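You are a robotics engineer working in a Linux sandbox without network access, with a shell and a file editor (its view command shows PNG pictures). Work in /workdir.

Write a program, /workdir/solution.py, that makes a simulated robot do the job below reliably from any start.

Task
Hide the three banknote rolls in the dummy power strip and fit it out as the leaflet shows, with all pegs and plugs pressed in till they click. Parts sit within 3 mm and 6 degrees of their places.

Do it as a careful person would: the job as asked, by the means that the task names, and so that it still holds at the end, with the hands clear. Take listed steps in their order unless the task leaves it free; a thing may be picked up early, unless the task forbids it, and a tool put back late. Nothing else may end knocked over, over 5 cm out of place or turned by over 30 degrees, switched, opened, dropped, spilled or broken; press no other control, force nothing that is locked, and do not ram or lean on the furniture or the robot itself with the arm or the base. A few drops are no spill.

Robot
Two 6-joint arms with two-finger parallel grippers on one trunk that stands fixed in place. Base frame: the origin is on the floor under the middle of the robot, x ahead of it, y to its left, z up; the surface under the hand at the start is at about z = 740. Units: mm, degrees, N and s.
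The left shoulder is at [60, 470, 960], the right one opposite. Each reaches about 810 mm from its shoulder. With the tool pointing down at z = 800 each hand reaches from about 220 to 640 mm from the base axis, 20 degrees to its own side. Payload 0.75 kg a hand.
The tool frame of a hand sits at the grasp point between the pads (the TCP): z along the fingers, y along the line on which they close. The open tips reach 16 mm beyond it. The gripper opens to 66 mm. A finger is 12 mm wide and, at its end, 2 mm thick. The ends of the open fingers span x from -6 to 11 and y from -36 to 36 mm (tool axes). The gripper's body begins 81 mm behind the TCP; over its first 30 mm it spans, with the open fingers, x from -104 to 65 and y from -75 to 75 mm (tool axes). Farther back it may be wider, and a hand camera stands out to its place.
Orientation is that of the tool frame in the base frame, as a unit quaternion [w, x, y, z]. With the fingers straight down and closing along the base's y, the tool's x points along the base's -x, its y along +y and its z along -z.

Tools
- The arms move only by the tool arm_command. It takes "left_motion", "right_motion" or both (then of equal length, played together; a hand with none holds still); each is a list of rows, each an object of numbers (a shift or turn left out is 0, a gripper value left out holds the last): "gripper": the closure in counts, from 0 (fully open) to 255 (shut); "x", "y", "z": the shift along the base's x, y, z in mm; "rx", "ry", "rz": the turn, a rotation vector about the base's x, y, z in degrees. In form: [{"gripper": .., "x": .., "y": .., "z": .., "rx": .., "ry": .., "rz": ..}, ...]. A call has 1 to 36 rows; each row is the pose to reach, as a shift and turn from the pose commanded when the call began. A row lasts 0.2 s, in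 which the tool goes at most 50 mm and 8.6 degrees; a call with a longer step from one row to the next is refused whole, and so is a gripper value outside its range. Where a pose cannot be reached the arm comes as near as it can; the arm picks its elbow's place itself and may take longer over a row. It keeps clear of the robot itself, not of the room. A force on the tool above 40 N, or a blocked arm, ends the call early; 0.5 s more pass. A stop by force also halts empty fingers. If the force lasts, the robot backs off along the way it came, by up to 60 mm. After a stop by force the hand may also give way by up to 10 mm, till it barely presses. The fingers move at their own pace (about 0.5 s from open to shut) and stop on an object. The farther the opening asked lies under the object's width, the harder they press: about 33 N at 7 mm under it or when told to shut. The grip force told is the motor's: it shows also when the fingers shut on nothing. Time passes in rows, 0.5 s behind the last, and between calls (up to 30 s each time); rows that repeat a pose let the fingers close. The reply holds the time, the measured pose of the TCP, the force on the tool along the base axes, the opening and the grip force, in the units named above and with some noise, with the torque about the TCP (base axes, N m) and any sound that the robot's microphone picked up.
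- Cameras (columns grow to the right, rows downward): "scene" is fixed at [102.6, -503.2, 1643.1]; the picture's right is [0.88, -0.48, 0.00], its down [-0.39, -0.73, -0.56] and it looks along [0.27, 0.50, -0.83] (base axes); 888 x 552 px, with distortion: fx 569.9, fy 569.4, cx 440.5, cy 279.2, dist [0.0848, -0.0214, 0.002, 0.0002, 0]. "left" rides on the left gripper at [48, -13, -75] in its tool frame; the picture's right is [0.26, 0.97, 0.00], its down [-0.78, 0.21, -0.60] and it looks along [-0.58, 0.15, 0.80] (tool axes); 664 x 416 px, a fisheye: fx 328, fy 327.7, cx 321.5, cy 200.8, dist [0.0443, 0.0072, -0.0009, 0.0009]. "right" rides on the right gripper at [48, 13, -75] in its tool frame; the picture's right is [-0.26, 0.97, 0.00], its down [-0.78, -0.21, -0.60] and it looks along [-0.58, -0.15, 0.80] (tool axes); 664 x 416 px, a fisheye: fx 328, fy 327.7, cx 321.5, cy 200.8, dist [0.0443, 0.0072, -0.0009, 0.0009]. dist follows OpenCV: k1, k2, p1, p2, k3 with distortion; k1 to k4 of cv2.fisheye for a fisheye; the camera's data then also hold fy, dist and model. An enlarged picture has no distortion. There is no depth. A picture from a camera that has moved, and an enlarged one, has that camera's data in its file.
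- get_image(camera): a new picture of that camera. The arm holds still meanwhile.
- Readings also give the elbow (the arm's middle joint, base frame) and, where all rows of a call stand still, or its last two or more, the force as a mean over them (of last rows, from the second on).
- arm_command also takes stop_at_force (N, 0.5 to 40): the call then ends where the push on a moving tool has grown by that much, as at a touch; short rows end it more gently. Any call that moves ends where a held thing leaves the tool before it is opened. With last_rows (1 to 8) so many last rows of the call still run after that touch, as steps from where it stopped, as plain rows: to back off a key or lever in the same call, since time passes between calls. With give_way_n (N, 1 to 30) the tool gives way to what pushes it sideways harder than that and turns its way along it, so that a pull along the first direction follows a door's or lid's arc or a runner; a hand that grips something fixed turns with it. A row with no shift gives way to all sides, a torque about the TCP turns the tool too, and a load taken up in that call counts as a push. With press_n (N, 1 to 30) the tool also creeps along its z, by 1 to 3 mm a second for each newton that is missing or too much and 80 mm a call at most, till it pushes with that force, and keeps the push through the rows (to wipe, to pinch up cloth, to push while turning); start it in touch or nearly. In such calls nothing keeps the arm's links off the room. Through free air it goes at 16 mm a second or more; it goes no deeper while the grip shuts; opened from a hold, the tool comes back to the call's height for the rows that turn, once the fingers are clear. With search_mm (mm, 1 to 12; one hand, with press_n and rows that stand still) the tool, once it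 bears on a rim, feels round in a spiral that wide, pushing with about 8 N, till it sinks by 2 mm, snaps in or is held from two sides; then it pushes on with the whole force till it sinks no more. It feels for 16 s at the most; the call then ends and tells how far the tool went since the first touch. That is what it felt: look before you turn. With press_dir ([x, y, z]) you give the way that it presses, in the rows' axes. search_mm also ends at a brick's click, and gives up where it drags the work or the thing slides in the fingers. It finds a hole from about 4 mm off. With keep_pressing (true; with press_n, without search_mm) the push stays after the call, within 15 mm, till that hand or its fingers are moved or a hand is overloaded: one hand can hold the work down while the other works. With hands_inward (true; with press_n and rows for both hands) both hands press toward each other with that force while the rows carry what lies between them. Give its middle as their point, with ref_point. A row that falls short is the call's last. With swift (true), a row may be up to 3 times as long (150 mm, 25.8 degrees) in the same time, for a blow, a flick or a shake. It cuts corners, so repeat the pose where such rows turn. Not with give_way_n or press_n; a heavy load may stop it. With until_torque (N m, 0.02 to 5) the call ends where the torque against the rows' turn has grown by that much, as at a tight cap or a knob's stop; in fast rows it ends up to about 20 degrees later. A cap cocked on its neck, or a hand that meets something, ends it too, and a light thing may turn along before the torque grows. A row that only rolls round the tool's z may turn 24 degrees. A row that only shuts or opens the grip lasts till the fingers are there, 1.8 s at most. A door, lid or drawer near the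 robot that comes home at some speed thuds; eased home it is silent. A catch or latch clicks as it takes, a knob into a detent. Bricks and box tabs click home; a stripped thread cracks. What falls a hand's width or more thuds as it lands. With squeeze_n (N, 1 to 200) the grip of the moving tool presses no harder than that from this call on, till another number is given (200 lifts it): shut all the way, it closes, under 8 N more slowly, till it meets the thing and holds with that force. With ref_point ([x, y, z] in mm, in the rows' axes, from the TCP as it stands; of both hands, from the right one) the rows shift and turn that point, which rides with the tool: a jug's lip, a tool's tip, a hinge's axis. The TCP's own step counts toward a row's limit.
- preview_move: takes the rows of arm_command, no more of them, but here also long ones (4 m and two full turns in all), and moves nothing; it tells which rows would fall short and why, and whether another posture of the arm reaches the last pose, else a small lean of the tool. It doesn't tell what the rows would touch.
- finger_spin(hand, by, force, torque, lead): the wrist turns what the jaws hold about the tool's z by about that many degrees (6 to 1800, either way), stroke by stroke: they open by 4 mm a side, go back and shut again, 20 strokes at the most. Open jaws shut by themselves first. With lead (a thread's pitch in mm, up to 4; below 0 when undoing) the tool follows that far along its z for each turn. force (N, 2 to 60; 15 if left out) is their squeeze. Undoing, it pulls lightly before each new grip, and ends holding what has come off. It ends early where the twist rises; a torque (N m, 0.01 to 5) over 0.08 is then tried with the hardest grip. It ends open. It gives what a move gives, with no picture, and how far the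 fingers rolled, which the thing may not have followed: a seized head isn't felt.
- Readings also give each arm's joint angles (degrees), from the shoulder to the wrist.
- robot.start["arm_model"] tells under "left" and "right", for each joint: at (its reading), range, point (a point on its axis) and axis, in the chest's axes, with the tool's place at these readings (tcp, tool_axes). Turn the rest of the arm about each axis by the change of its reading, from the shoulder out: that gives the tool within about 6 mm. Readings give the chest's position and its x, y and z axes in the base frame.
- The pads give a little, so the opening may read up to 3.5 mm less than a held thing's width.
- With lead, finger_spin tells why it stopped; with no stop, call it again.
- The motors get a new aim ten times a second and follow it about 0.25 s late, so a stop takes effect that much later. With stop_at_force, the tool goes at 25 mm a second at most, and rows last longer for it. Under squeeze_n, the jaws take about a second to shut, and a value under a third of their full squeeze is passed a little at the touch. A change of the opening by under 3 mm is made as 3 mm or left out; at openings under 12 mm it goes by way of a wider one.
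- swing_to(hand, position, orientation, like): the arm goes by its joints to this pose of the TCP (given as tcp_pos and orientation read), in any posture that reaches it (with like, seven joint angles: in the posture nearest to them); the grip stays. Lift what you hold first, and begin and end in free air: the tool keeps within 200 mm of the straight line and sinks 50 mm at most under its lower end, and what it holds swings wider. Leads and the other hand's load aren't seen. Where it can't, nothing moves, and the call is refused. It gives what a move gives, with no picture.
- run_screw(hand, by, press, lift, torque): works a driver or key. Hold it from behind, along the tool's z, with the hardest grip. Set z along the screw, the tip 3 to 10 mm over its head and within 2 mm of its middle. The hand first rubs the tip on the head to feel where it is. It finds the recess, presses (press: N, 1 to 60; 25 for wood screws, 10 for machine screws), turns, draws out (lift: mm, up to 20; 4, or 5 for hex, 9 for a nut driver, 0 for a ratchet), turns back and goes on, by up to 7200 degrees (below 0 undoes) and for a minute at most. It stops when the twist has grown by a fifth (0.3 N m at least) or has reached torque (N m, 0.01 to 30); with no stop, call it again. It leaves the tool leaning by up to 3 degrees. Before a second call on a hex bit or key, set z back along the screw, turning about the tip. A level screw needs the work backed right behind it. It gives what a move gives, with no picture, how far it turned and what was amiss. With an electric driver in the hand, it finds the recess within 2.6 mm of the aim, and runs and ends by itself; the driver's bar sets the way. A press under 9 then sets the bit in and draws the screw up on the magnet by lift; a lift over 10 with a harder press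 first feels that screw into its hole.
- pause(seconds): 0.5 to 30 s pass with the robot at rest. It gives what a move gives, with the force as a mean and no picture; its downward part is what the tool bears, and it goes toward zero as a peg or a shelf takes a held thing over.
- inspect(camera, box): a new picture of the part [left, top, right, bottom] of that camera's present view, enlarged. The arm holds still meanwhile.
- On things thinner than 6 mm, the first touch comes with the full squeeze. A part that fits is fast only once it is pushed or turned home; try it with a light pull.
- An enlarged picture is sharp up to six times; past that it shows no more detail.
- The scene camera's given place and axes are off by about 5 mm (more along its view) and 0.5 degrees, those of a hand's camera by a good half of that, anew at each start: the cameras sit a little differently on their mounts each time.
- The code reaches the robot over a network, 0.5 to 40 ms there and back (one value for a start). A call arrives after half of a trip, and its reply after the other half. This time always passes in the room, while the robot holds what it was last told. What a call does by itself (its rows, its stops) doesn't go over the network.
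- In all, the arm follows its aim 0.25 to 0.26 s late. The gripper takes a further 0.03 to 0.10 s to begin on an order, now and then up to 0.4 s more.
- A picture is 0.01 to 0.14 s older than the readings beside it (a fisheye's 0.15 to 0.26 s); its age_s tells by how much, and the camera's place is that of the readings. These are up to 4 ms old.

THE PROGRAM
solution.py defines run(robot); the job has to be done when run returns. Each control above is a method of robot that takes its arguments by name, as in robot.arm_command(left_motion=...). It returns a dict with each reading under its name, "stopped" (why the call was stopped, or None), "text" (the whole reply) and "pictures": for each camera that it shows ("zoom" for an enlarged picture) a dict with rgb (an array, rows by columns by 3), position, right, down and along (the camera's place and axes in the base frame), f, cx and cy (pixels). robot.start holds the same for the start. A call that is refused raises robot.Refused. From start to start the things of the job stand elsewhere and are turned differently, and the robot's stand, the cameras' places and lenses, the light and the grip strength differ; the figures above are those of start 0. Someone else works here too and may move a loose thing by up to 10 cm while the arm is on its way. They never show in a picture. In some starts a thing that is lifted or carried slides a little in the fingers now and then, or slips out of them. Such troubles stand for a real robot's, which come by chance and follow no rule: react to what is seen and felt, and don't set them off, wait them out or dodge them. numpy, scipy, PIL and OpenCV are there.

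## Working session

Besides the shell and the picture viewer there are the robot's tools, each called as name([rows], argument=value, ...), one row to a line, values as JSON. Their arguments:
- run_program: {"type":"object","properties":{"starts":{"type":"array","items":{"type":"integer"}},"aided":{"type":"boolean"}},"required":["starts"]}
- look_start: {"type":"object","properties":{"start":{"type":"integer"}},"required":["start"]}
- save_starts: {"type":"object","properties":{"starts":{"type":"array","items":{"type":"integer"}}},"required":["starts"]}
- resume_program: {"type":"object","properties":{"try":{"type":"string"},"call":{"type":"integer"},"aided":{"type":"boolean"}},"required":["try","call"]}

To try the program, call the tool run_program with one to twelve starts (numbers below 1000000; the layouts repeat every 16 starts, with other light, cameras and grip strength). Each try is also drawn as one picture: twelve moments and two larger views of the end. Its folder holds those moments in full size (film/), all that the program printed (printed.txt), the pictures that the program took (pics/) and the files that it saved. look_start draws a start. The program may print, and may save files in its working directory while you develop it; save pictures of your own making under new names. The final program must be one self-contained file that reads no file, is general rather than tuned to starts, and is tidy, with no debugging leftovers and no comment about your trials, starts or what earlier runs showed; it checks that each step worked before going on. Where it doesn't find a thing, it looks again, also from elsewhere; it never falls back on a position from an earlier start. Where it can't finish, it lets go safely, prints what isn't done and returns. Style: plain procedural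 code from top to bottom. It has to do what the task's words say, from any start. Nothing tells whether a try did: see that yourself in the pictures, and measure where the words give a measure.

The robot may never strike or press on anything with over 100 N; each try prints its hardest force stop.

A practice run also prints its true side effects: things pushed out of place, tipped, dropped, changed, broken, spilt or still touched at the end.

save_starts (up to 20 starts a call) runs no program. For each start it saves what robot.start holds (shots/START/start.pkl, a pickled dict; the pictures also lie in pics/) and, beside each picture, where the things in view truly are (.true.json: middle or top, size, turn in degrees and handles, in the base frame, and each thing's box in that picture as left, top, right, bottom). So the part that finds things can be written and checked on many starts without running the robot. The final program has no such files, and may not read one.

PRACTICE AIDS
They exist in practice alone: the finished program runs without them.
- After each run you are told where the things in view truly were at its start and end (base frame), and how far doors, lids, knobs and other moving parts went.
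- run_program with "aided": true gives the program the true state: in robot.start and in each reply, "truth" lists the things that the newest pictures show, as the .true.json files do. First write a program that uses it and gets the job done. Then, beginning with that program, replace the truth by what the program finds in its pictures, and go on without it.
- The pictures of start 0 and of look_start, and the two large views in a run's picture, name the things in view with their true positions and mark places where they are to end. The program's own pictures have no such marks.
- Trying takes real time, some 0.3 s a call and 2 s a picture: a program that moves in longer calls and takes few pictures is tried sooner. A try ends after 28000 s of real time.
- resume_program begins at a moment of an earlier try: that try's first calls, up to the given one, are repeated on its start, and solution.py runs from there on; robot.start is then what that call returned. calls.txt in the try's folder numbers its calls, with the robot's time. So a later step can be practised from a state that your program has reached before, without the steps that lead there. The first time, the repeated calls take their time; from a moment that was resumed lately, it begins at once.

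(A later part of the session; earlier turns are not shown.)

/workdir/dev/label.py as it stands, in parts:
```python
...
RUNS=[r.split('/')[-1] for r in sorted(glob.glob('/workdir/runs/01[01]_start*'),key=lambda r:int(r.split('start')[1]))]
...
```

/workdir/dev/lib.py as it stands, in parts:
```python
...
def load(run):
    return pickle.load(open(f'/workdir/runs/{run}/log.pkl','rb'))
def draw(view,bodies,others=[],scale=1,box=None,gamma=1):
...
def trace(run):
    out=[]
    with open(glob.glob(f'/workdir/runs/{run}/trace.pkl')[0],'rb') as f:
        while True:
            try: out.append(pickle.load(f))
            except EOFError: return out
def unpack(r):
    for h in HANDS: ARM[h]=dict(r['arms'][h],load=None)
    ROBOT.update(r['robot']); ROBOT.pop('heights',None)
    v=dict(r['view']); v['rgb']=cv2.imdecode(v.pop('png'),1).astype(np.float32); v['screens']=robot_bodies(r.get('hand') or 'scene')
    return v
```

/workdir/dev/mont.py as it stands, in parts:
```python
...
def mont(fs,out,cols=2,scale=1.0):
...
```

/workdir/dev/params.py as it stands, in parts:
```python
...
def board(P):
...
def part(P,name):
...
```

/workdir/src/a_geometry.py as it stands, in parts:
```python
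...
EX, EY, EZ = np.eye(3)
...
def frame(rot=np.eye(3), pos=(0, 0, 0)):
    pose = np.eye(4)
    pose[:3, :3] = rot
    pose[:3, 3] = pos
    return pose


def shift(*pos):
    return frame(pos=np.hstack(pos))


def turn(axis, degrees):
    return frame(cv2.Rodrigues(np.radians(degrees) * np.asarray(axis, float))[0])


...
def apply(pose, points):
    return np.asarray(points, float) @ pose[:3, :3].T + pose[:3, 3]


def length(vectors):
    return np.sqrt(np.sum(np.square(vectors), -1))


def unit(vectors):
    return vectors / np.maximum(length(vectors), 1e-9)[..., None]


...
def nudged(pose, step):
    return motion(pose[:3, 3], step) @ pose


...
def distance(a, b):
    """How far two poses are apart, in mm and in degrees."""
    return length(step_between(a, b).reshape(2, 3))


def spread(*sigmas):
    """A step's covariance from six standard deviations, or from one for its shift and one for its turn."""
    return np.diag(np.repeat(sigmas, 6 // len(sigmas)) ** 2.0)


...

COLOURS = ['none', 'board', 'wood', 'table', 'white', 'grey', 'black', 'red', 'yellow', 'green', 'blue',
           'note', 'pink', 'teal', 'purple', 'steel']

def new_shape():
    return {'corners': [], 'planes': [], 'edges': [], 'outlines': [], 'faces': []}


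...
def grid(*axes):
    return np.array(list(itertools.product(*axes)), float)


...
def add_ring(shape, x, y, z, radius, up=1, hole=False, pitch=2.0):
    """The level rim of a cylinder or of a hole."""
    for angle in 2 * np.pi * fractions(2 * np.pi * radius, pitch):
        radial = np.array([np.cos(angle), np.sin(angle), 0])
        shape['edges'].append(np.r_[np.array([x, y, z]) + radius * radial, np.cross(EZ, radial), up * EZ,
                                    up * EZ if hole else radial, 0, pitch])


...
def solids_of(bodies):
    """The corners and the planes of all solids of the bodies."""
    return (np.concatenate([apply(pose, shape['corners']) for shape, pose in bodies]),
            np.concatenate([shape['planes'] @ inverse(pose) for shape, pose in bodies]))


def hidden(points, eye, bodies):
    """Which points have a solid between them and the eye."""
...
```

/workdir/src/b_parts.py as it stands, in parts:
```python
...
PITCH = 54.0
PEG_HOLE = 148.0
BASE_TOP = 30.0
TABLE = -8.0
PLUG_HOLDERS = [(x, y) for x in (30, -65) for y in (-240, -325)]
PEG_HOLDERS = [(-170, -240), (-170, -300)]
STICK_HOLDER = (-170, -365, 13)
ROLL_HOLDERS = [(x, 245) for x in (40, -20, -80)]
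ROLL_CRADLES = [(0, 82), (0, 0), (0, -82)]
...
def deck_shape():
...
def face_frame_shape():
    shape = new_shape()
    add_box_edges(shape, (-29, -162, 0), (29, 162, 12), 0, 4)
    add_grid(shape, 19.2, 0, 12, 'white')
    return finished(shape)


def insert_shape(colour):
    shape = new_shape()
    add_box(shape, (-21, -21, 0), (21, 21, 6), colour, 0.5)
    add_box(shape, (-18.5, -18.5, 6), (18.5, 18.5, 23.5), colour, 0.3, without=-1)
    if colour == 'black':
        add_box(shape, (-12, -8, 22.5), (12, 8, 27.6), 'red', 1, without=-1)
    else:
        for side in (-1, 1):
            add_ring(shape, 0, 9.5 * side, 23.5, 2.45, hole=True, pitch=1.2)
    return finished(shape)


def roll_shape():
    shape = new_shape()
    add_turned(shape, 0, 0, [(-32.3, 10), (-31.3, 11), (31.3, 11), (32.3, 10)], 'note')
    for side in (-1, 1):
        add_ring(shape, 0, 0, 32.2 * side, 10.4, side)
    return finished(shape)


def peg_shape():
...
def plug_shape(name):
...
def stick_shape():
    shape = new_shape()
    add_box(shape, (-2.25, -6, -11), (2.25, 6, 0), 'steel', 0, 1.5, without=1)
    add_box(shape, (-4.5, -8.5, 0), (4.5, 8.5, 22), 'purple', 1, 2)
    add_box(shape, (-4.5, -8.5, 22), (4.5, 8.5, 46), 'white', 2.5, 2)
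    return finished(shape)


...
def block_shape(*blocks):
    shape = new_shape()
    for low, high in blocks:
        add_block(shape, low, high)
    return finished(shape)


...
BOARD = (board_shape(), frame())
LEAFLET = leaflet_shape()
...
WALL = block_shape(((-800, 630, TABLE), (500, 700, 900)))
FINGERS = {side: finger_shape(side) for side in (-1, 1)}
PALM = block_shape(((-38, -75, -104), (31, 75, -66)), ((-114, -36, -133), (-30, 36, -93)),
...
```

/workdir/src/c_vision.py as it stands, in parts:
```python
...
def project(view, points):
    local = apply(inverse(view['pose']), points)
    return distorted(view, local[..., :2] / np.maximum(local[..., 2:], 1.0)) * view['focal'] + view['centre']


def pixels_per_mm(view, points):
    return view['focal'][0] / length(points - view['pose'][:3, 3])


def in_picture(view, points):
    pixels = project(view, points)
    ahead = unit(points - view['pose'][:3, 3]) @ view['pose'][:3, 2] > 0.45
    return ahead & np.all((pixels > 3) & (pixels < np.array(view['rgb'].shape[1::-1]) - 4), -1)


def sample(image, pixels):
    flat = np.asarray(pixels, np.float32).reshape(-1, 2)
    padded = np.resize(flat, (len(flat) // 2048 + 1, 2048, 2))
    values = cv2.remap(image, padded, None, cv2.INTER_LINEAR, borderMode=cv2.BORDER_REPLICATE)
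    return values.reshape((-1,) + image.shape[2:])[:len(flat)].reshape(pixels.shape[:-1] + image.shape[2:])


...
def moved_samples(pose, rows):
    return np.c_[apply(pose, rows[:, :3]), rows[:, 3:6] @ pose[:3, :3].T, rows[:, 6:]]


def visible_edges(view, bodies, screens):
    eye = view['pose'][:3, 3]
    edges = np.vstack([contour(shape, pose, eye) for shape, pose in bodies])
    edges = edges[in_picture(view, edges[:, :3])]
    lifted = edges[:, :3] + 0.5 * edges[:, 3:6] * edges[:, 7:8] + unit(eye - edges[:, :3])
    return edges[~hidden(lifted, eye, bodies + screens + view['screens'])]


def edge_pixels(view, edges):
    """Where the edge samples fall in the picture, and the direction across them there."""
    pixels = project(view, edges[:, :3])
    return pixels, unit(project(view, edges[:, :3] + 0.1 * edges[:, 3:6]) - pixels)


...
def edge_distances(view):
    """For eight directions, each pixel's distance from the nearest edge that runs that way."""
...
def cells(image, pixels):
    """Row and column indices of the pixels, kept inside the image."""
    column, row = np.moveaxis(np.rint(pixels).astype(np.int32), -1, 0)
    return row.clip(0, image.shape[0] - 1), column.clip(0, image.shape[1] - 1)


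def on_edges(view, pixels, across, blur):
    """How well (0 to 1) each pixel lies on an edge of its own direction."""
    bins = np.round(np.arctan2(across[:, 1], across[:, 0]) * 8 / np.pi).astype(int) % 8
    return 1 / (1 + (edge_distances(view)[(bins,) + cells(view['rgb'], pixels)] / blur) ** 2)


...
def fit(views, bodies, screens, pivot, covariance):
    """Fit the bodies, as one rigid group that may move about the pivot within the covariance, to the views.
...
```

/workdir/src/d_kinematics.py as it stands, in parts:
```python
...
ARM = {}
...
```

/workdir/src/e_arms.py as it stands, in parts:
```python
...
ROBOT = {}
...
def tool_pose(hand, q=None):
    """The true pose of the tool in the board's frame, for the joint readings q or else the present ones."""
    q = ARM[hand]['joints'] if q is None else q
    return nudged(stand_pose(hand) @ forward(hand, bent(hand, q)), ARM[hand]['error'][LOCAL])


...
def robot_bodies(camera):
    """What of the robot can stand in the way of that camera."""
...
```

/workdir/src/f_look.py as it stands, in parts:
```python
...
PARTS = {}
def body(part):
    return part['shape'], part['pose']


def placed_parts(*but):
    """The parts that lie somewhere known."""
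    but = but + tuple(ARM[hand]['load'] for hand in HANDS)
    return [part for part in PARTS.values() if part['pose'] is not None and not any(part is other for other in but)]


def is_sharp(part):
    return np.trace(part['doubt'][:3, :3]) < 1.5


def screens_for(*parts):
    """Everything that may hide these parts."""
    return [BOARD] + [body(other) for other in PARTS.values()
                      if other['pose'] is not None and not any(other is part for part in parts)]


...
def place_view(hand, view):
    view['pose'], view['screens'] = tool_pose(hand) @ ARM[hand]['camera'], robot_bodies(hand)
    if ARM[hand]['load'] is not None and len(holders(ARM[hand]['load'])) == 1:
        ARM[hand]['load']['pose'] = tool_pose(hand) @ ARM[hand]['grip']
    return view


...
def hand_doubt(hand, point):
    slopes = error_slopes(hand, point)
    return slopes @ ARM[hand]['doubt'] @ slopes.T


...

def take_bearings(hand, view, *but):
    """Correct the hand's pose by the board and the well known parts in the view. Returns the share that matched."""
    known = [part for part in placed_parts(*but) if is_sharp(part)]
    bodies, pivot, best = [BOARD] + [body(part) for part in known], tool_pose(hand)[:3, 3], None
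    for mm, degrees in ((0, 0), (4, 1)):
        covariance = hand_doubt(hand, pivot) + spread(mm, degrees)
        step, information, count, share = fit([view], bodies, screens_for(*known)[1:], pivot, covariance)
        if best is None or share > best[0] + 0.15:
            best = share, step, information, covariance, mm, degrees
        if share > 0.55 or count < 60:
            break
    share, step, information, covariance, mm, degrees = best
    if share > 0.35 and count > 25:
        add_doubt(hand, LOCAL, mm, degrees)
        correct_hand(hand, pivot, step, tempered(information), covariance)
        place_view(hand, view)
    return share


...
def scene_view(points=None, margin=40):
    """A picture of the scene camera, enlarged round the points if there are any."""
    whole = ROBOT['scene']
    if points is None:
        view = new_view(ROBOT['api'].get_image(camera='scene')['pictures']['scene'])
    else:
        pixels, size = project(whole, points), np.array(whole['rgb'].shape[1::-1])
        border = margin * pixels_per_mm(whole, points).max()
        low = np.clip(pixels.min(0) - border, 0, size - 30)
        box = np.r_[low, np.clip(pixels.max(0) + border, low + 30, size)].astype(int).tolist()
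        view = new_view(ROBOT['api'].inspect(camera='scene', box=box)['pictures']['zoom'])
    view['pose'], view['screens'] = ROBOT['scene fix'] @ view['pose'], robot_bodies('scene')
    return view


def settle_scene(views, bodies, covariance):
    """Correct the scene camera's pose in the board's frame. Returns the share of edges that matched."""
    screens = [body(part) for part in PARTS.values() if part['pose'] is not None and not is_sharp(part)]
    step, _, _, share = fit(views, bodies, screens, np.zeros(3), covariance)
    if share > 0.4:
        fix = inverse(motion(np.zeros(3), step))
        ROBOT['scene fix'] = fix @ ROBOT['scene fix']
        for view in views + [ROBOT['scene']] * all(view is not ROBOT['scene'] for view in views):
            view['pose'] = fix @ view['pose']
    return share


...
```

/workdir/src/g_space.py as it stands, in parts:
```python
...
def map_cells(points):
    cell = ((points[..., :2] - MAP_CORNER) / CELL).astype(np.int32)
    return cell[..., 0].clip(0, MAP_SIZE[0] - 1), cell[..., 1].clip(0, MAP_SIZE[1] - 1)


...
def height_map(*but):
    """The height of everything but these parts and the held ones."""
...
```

View /workdir/dev/v.png

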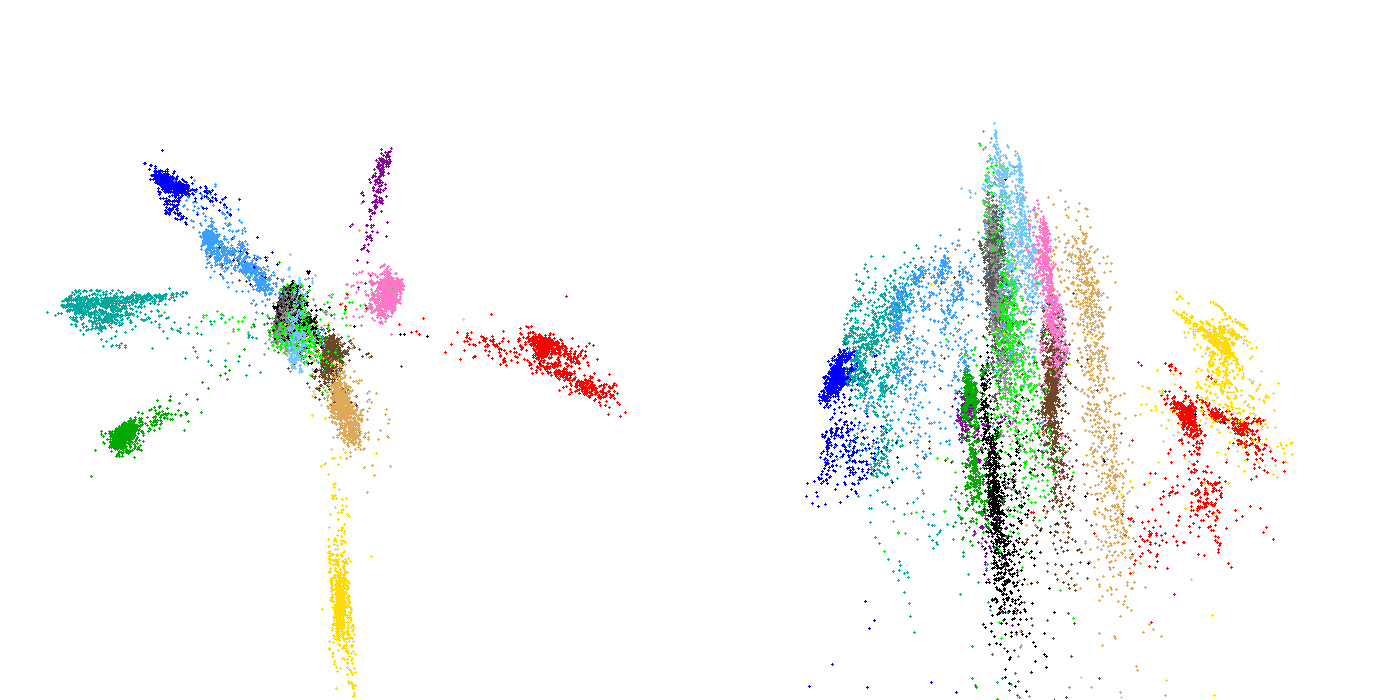

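```bash
cd /workdir; python3 - <<'E'
s=open('src/a_geometry.py').read()
a=s.index("COLOURS = ["); b=s.index("def new_shape")
s=s[:a]+'''# Mean and spread of log(red / green), log(blue / green) and log(brightness), each less that of the board.
TINTS = {'board': (0, -0.01, -0.05, 0.03, 0.06, 0.35), 'wood': (0.05, -0.22, 0.15, 0.04, 0.09, 0.5),
         'grey': (-0.17, 0.15, 0.42, 0.03, 0.06, 0.28), 'white': (-0.13, 0.08, 0.7, 0.03, 0.08, 0.27),
         'black': (-0.15, 0.14, -0.5, 0.05, 0.07, 0.3), 'red': (0.8, -0.02, -0.15, 0.2, 0.1, 0.3),
         'yellow': (0.05, -0.95, 0.15, 0.07, 0.2, 0.3), 'green': (-0.74, -0.3, -0.1, 0.13, 0.08, 0.3),
         'blue': (-0.6, 0.61, 0, 0.08, 0.09, 0.25), 'note': (-0.39, 0.37, 0.35, 0.09, 0.09, 0.27),
         'pink': (0.22, 0.23, 0.38, 0.06, 0.07, 0.28), 'teal': (-0.82, 0.17, 0.12, 0.17, 0.07, 0.33),
         'purple': (0.18, 0.62, -0.12, 0.06, 0.15, 0.3)}
COLOURS = list(TINTS)


'''+s[b:]
open('src/a_geometry.py','w').write(s)
s=open('src/b_parts.py').read()
s=s.replace("'steel'","'grey'")
s=s.replace('''            add_ring(shape, 0, 9.5 * side, 23.5, 2.45, hole=True, pitch=1.2)
''','''            add_ring(shape, 0, 9.5 * side, 23.5, 2.45, hole=True, pitch=0.8)
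''')
s+='''

def new_part(name, shape, colour, rests, sites, folds, seat, under=None):
    """Rests are (tilt, roll) pairs, sites are (height, heading of the jaws, width) and folds count its symmetry.

    The seat is its final pose, in the frame of the part under it or else in the board's.
    """
    faces = shape['faces']
    middle = np.average(faces[:, :3], 0, faces[:, 7]) * EZ
    points = np.vstack([shape['corners'].reshape(-1, 3), faces[:, :3]])
    rests = [turn(EY, tilt) @ turn(EZ, roll) @ shift(-middle) for tilt, roll in rests]
    return {'name': name, 'shape': shape, 'colour': COLOURS.index(colour), 'middle': middle,
            'points': points[ConvexHull(points).vertices], 'radius': length(points - middle).max(),
            'rests': [shift(0, 0, -apply(rest, points)[:, 2].min()) @ rest for rest in rests], 'sites': sites,
            'twins': np.array([turn(EZ, 360 * k / folds) for k in range(folds)]), 'seat': seat, 'under': under,
            'pose': None, 'last': None, 'doubt': None, 'seated': False, 'homes': []}


def box_sites(heights, across_x, across_y):
    return [(z, heading, width) for z in heights for heading, width in ((0, across_x), (90, across_y))]


def new_parts():
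    parts, lying = [], [(90, 0), (90, 90)]
    for k, (cradle, holder) in enumerate(zip(ROLL_CRADLES, ROLL_HOLDERS)):
        parts.append(new_part('roll %d' % (k + 1), roll_shape(), 'note', [(90, 0), (0, 0)], [(0, 0, 22), (10, 0, 22), (-10, 0, 22)], 24,
                              shift(cradle, 14) @ turn(EX, 90)))
        parts[-1]['homes'] = [shift(holder, 11) @ turn(EX, 90)]
    parts.append(new_part('deck', deck_shape(), 'grey', [(0, 0)], [], 2, shift(0, 0, BASE_TOP - 4.6)))
    parts[-1]['homes'] = [shift(-93, 0, 0)]
    for k, colour in enumerate(('black', 'red', 'yellow', 'green', 'blue')):
        parts.append(new_part('switch' if k == 0 else colour + ' socket', insert_shape(colour), colour,
                              [(0, 0), (180, 0), (98, 0), (98, 90)], box_sites([17], 37, 37) + box_sites([4], 42, 42), 2,
                              shift(0, (2 - k) * PITCH, 10), 'deck'))
    parts.append(new_part('frame', face_frame_shape(), 'white', [(0, 0)], [], 2, shift(0, 0, 16), 'deck'))
    parts[-1]['homes'] = [shift(-185, 0, 0)]
    for side, name in ((1, 'left peg'), (-1, 'right peg')):
        parts.append(new_part(name, peg_shape(), 'black', [(90, 0), (78, 0), (180, 0)], [(5.5, 0, 17.8)], 24,
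                              shift(0, side * PEG_HOLE, 12), 'frame'))
        parts[-1]['homes'] = [shift(holder, 35) for holder in PEG_HOLDERS]
    round_sites = [(z, heading, width) for z, width in ((10, 40), (23, 38)) for heading in range(0, 180, 15)]
    for name, colour, rests, sites, socket in (
            ('charger', 'white', lying + [(180, 0)], box_sites([14, 23, 33], 26, 36), 'red'),
            ('adaptor', 'black', lying + [(180, 0)], box_sites([16, 27, 38], 32, 42), 'yellow'),
            ('night light', 'pink', [(93, roll) for roll in range(0, 180, 30)] + [(45, 0), (61, 90)], round_sites, 'green'),
            ('repeller', 'teal', lying + [(180, 0), (45, 0), (61, 90)], box_sites([12, 20], 40, 40), 'blue')):
        parts.append(new_part(name, plug_shape(name), colour, rests, sites, 2, shift(0, 0, 23.5), socket + ' socket'))
        parts[-1]['homes'] = [shift(holder, 20) for holder in PLUG_HOLDERS]
    parts.append(new_part('stick', stick_shape(), 'purple', lying, box_sites([14, 26, 38], 9, 17), 2, shift(0, 0, 42), 'charger'))
    parts[-1]['homes'] = [shift(STICK_HOLDER)]
    return {part['name']: part for part in parts}
'''
open('src/b_parts.py','w').write(s)

s=open('src/c_vision.py').read()
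s=s.replace("def edge_pixels(view, edges):",'''def visible_faces(view, bodies, screens):
    """The face samples in view, as rows of point, normal, colour and area seen."""
    eye = view['pose'][:3, 3]
    faces = np.vstack([moved_samples(pose, shape['faces']) for shape, pose in bodies])
    sight = unit(eye - faces[:, :3])
    facing = np.sum(sight * faces[:, 3:6], 1)
    faces[:, 7] *= facing
    keep = (facing > 0.12) & in_picture(view, faces[:, :3])
    return faces[keep][~hidden((faces[:, :3] + 1.5 * sight)[keep], eye, bodies + screens + view['screens'])]


def edge_pixels(view, edges):''')
open('src/c_vision.py','w').write(s)

s=open('src/f_look.py').read()
s=s.replace('''def is_sharp(part):
    return np.trace(part['doubt'][:3, :3]) < 1.5


''','')
s=s.replace('''def take_bearings(hand, view, *but):
    """Correct the hand's pose by the board and the well known parts in the view. Returns the share that matched."""
    known = [part for part in placed_parts(*but) if is_sharp(part)]''','''def take_bearings(hand, view, *but):
    """Correct the hand's pose by the board and the seated parts in the view. Returns the share that matched."""
    known = [part for part in placed_parts(*but) if part['seated']]''')
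s=s.replace("part['pose'] is not None and not is_sharp(part)]","part['pose'] is not None and not part['seated']]")
s=s.replace("view['pose'], view['screens'] = tool_pose(hand) @ ARM[hand]['camera'], robot_bodies(hand)","view.update(pose=tool_pose(hand) @ ARM[hand]['camera'], screens=robot_bodies(hand), camera=hand)")
s=s.replace("view['pose'], view['screens'] = ROBOT['scene fix'] @ view['pose'], robot_bodies('scene')\n    return view","return dict(view, pose=ROBOT['scene fix'] @ view['pose'], screens=robot_bodies('scene'), camera='scene')")
open('src/f_look.py','w').write(s)
E
cat > src/h_find.py <<'E'


# ---------------------------------------------------------------- finding the parts

FLAT = spread(2.5, 2.5, 0.4, 0.7, 0.7, 6)
LEANING = spread(3, 3, 4, 7, 7, 6)
BOARD_TINT = {}


def colour_gains(view):
    """For each pixel of the picture at half size and each colour, from -1 (surely not it) to 1 (surely it)."""
    if 'gains' not in view:
        logs = np.log(cv2.resize(view['rgb'], None, fx=0.5, fy=0.5, interpolation=cv2.INTER_AREA) + 10)
        faces = visible_faces(view, [BOARD], screens_for()[1:])
        faces = faces[faces[:, 6] == COLOURS.index('board')]
        if len(faces) > 12 or view['camera'] not in BOARD_TINT:
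            BOARD_TINT[view['camera']] = np.median(sample(logs, project(view, faces[:, :3]) / 2), 0)
        red, green, blue = np.moveaxis(logs - BOARD_TINT[view['camera']], -1, 0)
        features = red - green, blue - green, (red + green + blue) / 3
        fits = np.array([-4 * np.log1p(sum(((f - m) / s) ** 2 for f, m, s in zip(features, tint, tint[3:])) / 6)
                         - float(np.log(np.prod(tint[3:]))) for tint in TINTS.values()])
        view['gains'] = np.tanh((fits - fits.max(0) + 2) / 1.5)
    return view['gains']


def agreement(view, bodies, screens, blur, moves=np.zeros((1, 2))):
    """How well the bodies' colours and edges agree with the picture, for each move (pixels) of them.

    Returns the mean for the colours, the area seen, the mean for the edges and the length seen.
    """
    faces, edges, gains = visible_faces(view, bodies, screens), visible_edges(view, bodies, screens), colour_gains(view)
    pixels, across = edge_pixels(view, edges)
    colour = gains[(faces[:, 6].astype(int),) + cells(gains[0], (project(view, faces[:, :3]) + moves[:, None]) / 2 - 0.25)]
    area, outline = faces[:, 7].sum() + 1e-6, edges[:, 6].sum() + 1e-6
    return colour @ faces[:, 7] / area, area, on_edges(view, pixels + moves[:, None], across, blur) @ edges[:, 6] / outline, outline


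def merit(colour, area, edge, outline):
    return colour * area + 12 * (edge - 0.4) * outline


def screens_before(view, point, radius, screens):
    """The solids that reach into the line of sight to the ball round the point, as one body."""
    corners, planes = solids_of(screens + view['screens'])
    eye, centres = view['pose'][:3, 3], corners.mean(1)
    share = np.clip((centres - eye) @ (point - eye) / length(point - eye) ** 2, 0, 1)
    near = length(eye + share[:, None] * (point - eye) - centres) < radius + length(corners - centres[:, None]).max(1)
    return [({'corners': corners[near], 'planes': planes[near]}, frame())]


def ground(points):
    """The height of the board or the table under the points."""
    return np.where((np.abs(points[..., 0] + 75) < 159) & (np.abs(points[..., 1]) < 419), 0.0, TABLE)


def likely_spots(part, view, raised_up):
    """Places on the ground, or on top of other things, where the part's colour shows and nothing known explains it."""
    xs, ys = np.arange(-290, 330, 4), np.arange(-560, 620, 4)
    points = np.stack(np.meshgrid(xs, ys, [0.0], indexing='ij'), -1).reshape(-1, 3)
    heights = height_map(part)[map_cells(points)]
    points[:, 2] = heights if raised_up else ground(points)
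    usable = (heights < 65) & ((heights > ground(points) + 1) == raised_up)
    middles, eye = points + apply(part['rests'][0], part['middle']), view['pose'][:3, 3]
    gains = colour_gains(view)
    pixels = cells(gains[0], project(view, middles) / 2)
    gain = gains[part['colour']][pixels].clip(0) * in_picture(view, middles)
    if part['colour'] == COLOURS.index('white'):
        gain *= np.where(ground(points) < 0, 0.6, 1) * (1.3 - 0.5 * gains[COLOURS.index('grey')][pixels].clip(0))
    alike = [body(other) for other in placed_parts(part) if np.any(other['shape']['faces'][:, 6] == part['colour'])
             or other['name'] == 'deck']
    alike += [(BASE, frame())] * (COLOURS[part['colour']] in ('white', 'black'))
    some = np.nonzero(gain > 0)[0]
    far = middles[some] + 60 * unit(middles[some] - eye)
    gain[some[hidden(far, eye, alike + view['screens'] + [(LEAFLET, ROBOT['leaflet'])])]] = 0
    gain = gain.reshape(len(xs), len(ys)).astype(np.float32)
    size = np.sqrt(np.sum(part['shape']['faces'][part['shape']['faces'][:, 6] == part['colour'], 7])) / 28
    blobs = cv2.GaussianBlur(gain, (0, 0), size) - 0.8 * cv2.GaussianBlur(gain, (0, 0), 3 * size)
    peaks = np.nonzero(((blobs == cv2.dilate(blobs, np.ones((9, 9)))) & (blobs > 0.07)).ravel() & usable)[0]
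    return [(blobs.ravel()[k], points[k]) for k in peaks]


def rough_poses(part, view, spot, screens, count):
    """The resting poses near the spot that agree best with the view."""
    middle = spot + apply(part['rests'][0], part['middle'])
    offsets = grid(*[np.arange(-15, 16, 3)] * 2, [0])
    moves = project(view, middle + offsets) - project(view, middle)
    screens, view = screens_before(view, middle, part['radius'], screens), dict(view, screens=[])
    found = []
    for k, rest in enumerate(part['rests']):
        folds = len(part['twins']) if abs(rest[2, 2]) > 0.999 else 1
        for yaw in np.arange(0, 360 / folds, 15):
            pose = shift(spot) @ turn(EZ, yaw) @ rest
            merits = merit(*agreement(view, [(part['shape'], pose)], screens, 2 * pixels_per_mm(view, middle), moves))
            found.append((merits.max() * (1 - 0.1 * (k > 0)), shift(offsets[np.argmax(merits)]) @ pose))
    return [pose for _, pose in sorted(found, key=lambda pair: -pair[0])[:count]]


def rating(part, pose, view, screens):
    """The merit of the pose, how much of the part is in view and the quality (up to 1) of the match."""
    blur = max(1.3, 0.8 * pixels_per_mm(view, pose[:3, 3]))
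    colour, area, edge, outline = agreement(view, [(part['shape'], pose)], screens, blur)
    seen = 4 * area / part['shape']['faces'][:, 7].sum()
    return merit(colour[0], area, edge[0], outline), seen, 0.4 * colour[0] + 0.6 * (edge[0] - 0.3) / 0.55


def view_doubt(view, point):
    return spread(0.5, 0.1) if view['camera'] == 'scene' else hand_doubt(view['camera'], point)


def best_of(part, view, guesses, screens, doubts=(FLAT, LEANING)):
    """Fit each guess and keep the best, as a dict of its pose, doubt and rating."""
    edge_distances(view)
    results = []
    for doubt in doubts:
        for guess in guesses:
            pivot = guess[:3, 3]
            pose = nudged(guess, fit([view], [(part['shape'], guess)], screens, pivot, doubt + view_doubt(view, pivot))[0])
            worth, seen, quality = rating(part, pose, view, screens)
            results.append({'merit': worth - 0.06 * abs(worth) * (doubt is LEANING), 'seen': seen, 'quality': quality,
                            'pose': pose, 'guess': guess, 'doubt': doubt})
        results.sort(key=lambda result: -result['merit'])
        guesses = [result['guess'] for result in results[:3]]
    return results[0]


def is_found(result, least=0.55):
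    return result is not None and result['quality'] > least and result['seen'] > 0.3


def search(part, views):
    """Look for the part in the views. Returns the best result, which may be a poor one, or None."""
    screens, results = screens_for(part), []
    taken = [other['pose'][:3, 3] for other in placed_parts(part)]
    homes = [pose for pose in [part['last']] + part['homes'] if pose is not None and all(length(pose[:3, 3] - t) > 12 for t in taken)]
    for pose, view in itertools.product(homes, views):
        _, seen, quality = rating(part, pose, view, screens)
        if seen > 0.3 and quality > 0.1:
            results.append(best_of(part, view, [pose], screens, [FLAT]))
    if not part['sites'] and not any(is_found(result, 0.7) for result in results):
        guesses = [shift(offset) @ homes[0] for offset in grid((-50, -25, 0, 25), range(-100, 101, 25), [0])]
        results += [best_of(part, view, guesses, screens, [spread(10, 10, 0.5, 0.3, 0.3, 3)]) for view in views]
    for raised_up in (False, True) if part['sites'] else ():
        spots = [pair + (view,) for view in views for pair in likely_spots(part, view, raised_up)]
        for _, spot, view in sorted(spots, key=lambda triple: -triple[0])[:4]:
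            if any(is_found(result, 0.75) for result in results):
                break
            results.append(best_of(part, view, rough_poses(part, view, spot, screens, 6), screens))
    return max(results, key=lambda result: result['quality'] * min(1, result['seen'] / 0.5), default=None)
E
python3 - <<'E'
s=open('/workdir/src/b_parts.py').read()
s=s.replace("FINGERS = {","BASE = block_shape(((-31, -164, 0), (31, 164, BASE_TOP + 1)))\nFINGERS = {")
open('/workdir/src/b_parts.py','w').write(s)
E
cat > dev/det.py <<'E'
from label import *
NAME={'switch':'switch insert','left peg':'locking peg','right peg':'locking peg','charger':'phone charger','adaptor':'mains adaptor','repeller':'mosquito repeller','stick':'stick','night light':'night light',**{c+' socket':c+' socket insert' for c in('red','yellow','green','blue')}}
Lb=pickle.load(open('labels.pkl','rb'))
def perr(part,P,Q):
    return min(((length(apply(P,part['middle'])-apply(Q@S,part['middle'])),distance(P,Q@S)[1]) for S in part['twins']),key=lambda a:a[1])
ORDER=['deck','frame','roll 1','roll 2','roll 3','stick','yellow socket','green socket','blue socket','repeller','night light','switch','red socket','adaptor','left peg','right peg','charger']
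if __name__=='__main__':
  ims=[]
  for run in [r for r in RUNS if len(sys.argv)<2 or r.split('start')[1] in sys.argv[1].split(',')]:
    R=trace(run); V=[dict(unpack(R[i]),camera='scene') for i in (1,2,3)]; PARTS.clear(); PARTS.update(new_parts()); BOARD_TINT.clear(); t=time.time(); o=[]
    for v in V: colour_gains(v)
    for n in ORDER:
        p=PARTS[n]; r=search(p,V)
        if is_found(r,.3): p['pose']=r['pose']
        es=[perr(p,r['pose'],x['pose']) for x in Lb if x['run']==run and x['name']==NAME.get(n)] if r else []
        e=min(es) if es else (0,0)
        if r is None: o.append(n+':NONE')
        elif r['quality']<.65 or e[0]>5 or e[1]>12: o.append('%s q%.2f s%.1f e%.0f/%.0f'%(n,r['quality'],r['seen'],*e))
    print(run[4:],'%.0fs'%(time.time()-t),'; '.join(o),flush=True)
    ims+=[draw(v,[body(p) for p in placed_parts()],[BOARD]) for v in V[:2]]
  mont(ims[:6],'v.png',2,.85)
E
cd dev; export OMP_NUM_THREADS=1 OPENBLAS_NUM_THREADS=1; (python3 det.py 0,1,2,3,4,5,6 > a.txt 2>&1 & python3 det.py 7,9,10,11,13,14,15 > b.txt 2>&1; wait); cat a.txt b.txt
```

```text
start0 4s yellow socket q0.91 s0.9 e9/1
start1 8s night light q0.85 s0.9 e3/17; switch q0.76 s0.8 e484/174; adaptor q0.43 s1.0 e523/55; left peg q0.77 s1.1 e1/14; right peg q0.59 s1.1 e476/73
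start2 8s yellow socket q0.87 s0.4 e2/90; night light q0.92 s1.0 e23/87; red socket q0.91 s0.3 e28/89; right peg q0.56 s1.1 e107/133
start3 6s yellow socket q0.89 s0.9 e8/0; night light q0.77 s1.1 e2/86; switch q0.80 s0.9 e604/171
start4 6s blue socket q1.01 s0.7 e17/1; night light q0.81 s1.1 e9/4
start5 12s yellow socket q-0.02 s0.5 e15/105; repeller:NONE; night light q0.72 s1.1 e20/85; right peg q0.82 s0.4 e245/39
start6 12s stick q-0.24 s0.6 e686/99; yellow socket q0.89 s0.9 e8/2; repeller:NONE; night light q-0.21 s0.8 e630/96; adaptor q0.68 s1.1 e3/179; left peg q0.85 s1.0 e9/13; right peg q0.59 s1.0 e93/55; charger q0.28 s0.8 e322/90
start7 7s blue socket q0.99 s0.6 e16/1
start9 10s switch q0.62 s0.9 e709/176; adaptor q0.32 s0.9 e583/112
start10 9s switch q0.77 s0.8 e471/179; adaptor q0.51 s0.8 e471/50
start11 4s 
start13 7s yellow socket q0.92 s0.9 e9/3; green socket q0.93 s1.0 e5/3; switch q0.89 s0.8 e657/176; adaptor q0.45 s0.5 e230/64; right peg q0.76 s0.3 e493/90
start14 9s switch q0.75 s0.9 e668/173; adaptor q0.61 s0.6 e669/88
start15 7s yellow socket q0.90 s0.7 e1/90; green socket q0.95 s0.9 e6/88
```

```bash
cd /workdir/dev; export OMP_NUM_THREADS=1 OPENBLAS_NUM_THREADS=1; python3 det.py 5,6,2 >/dev/null
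```

```text
(no output)
```

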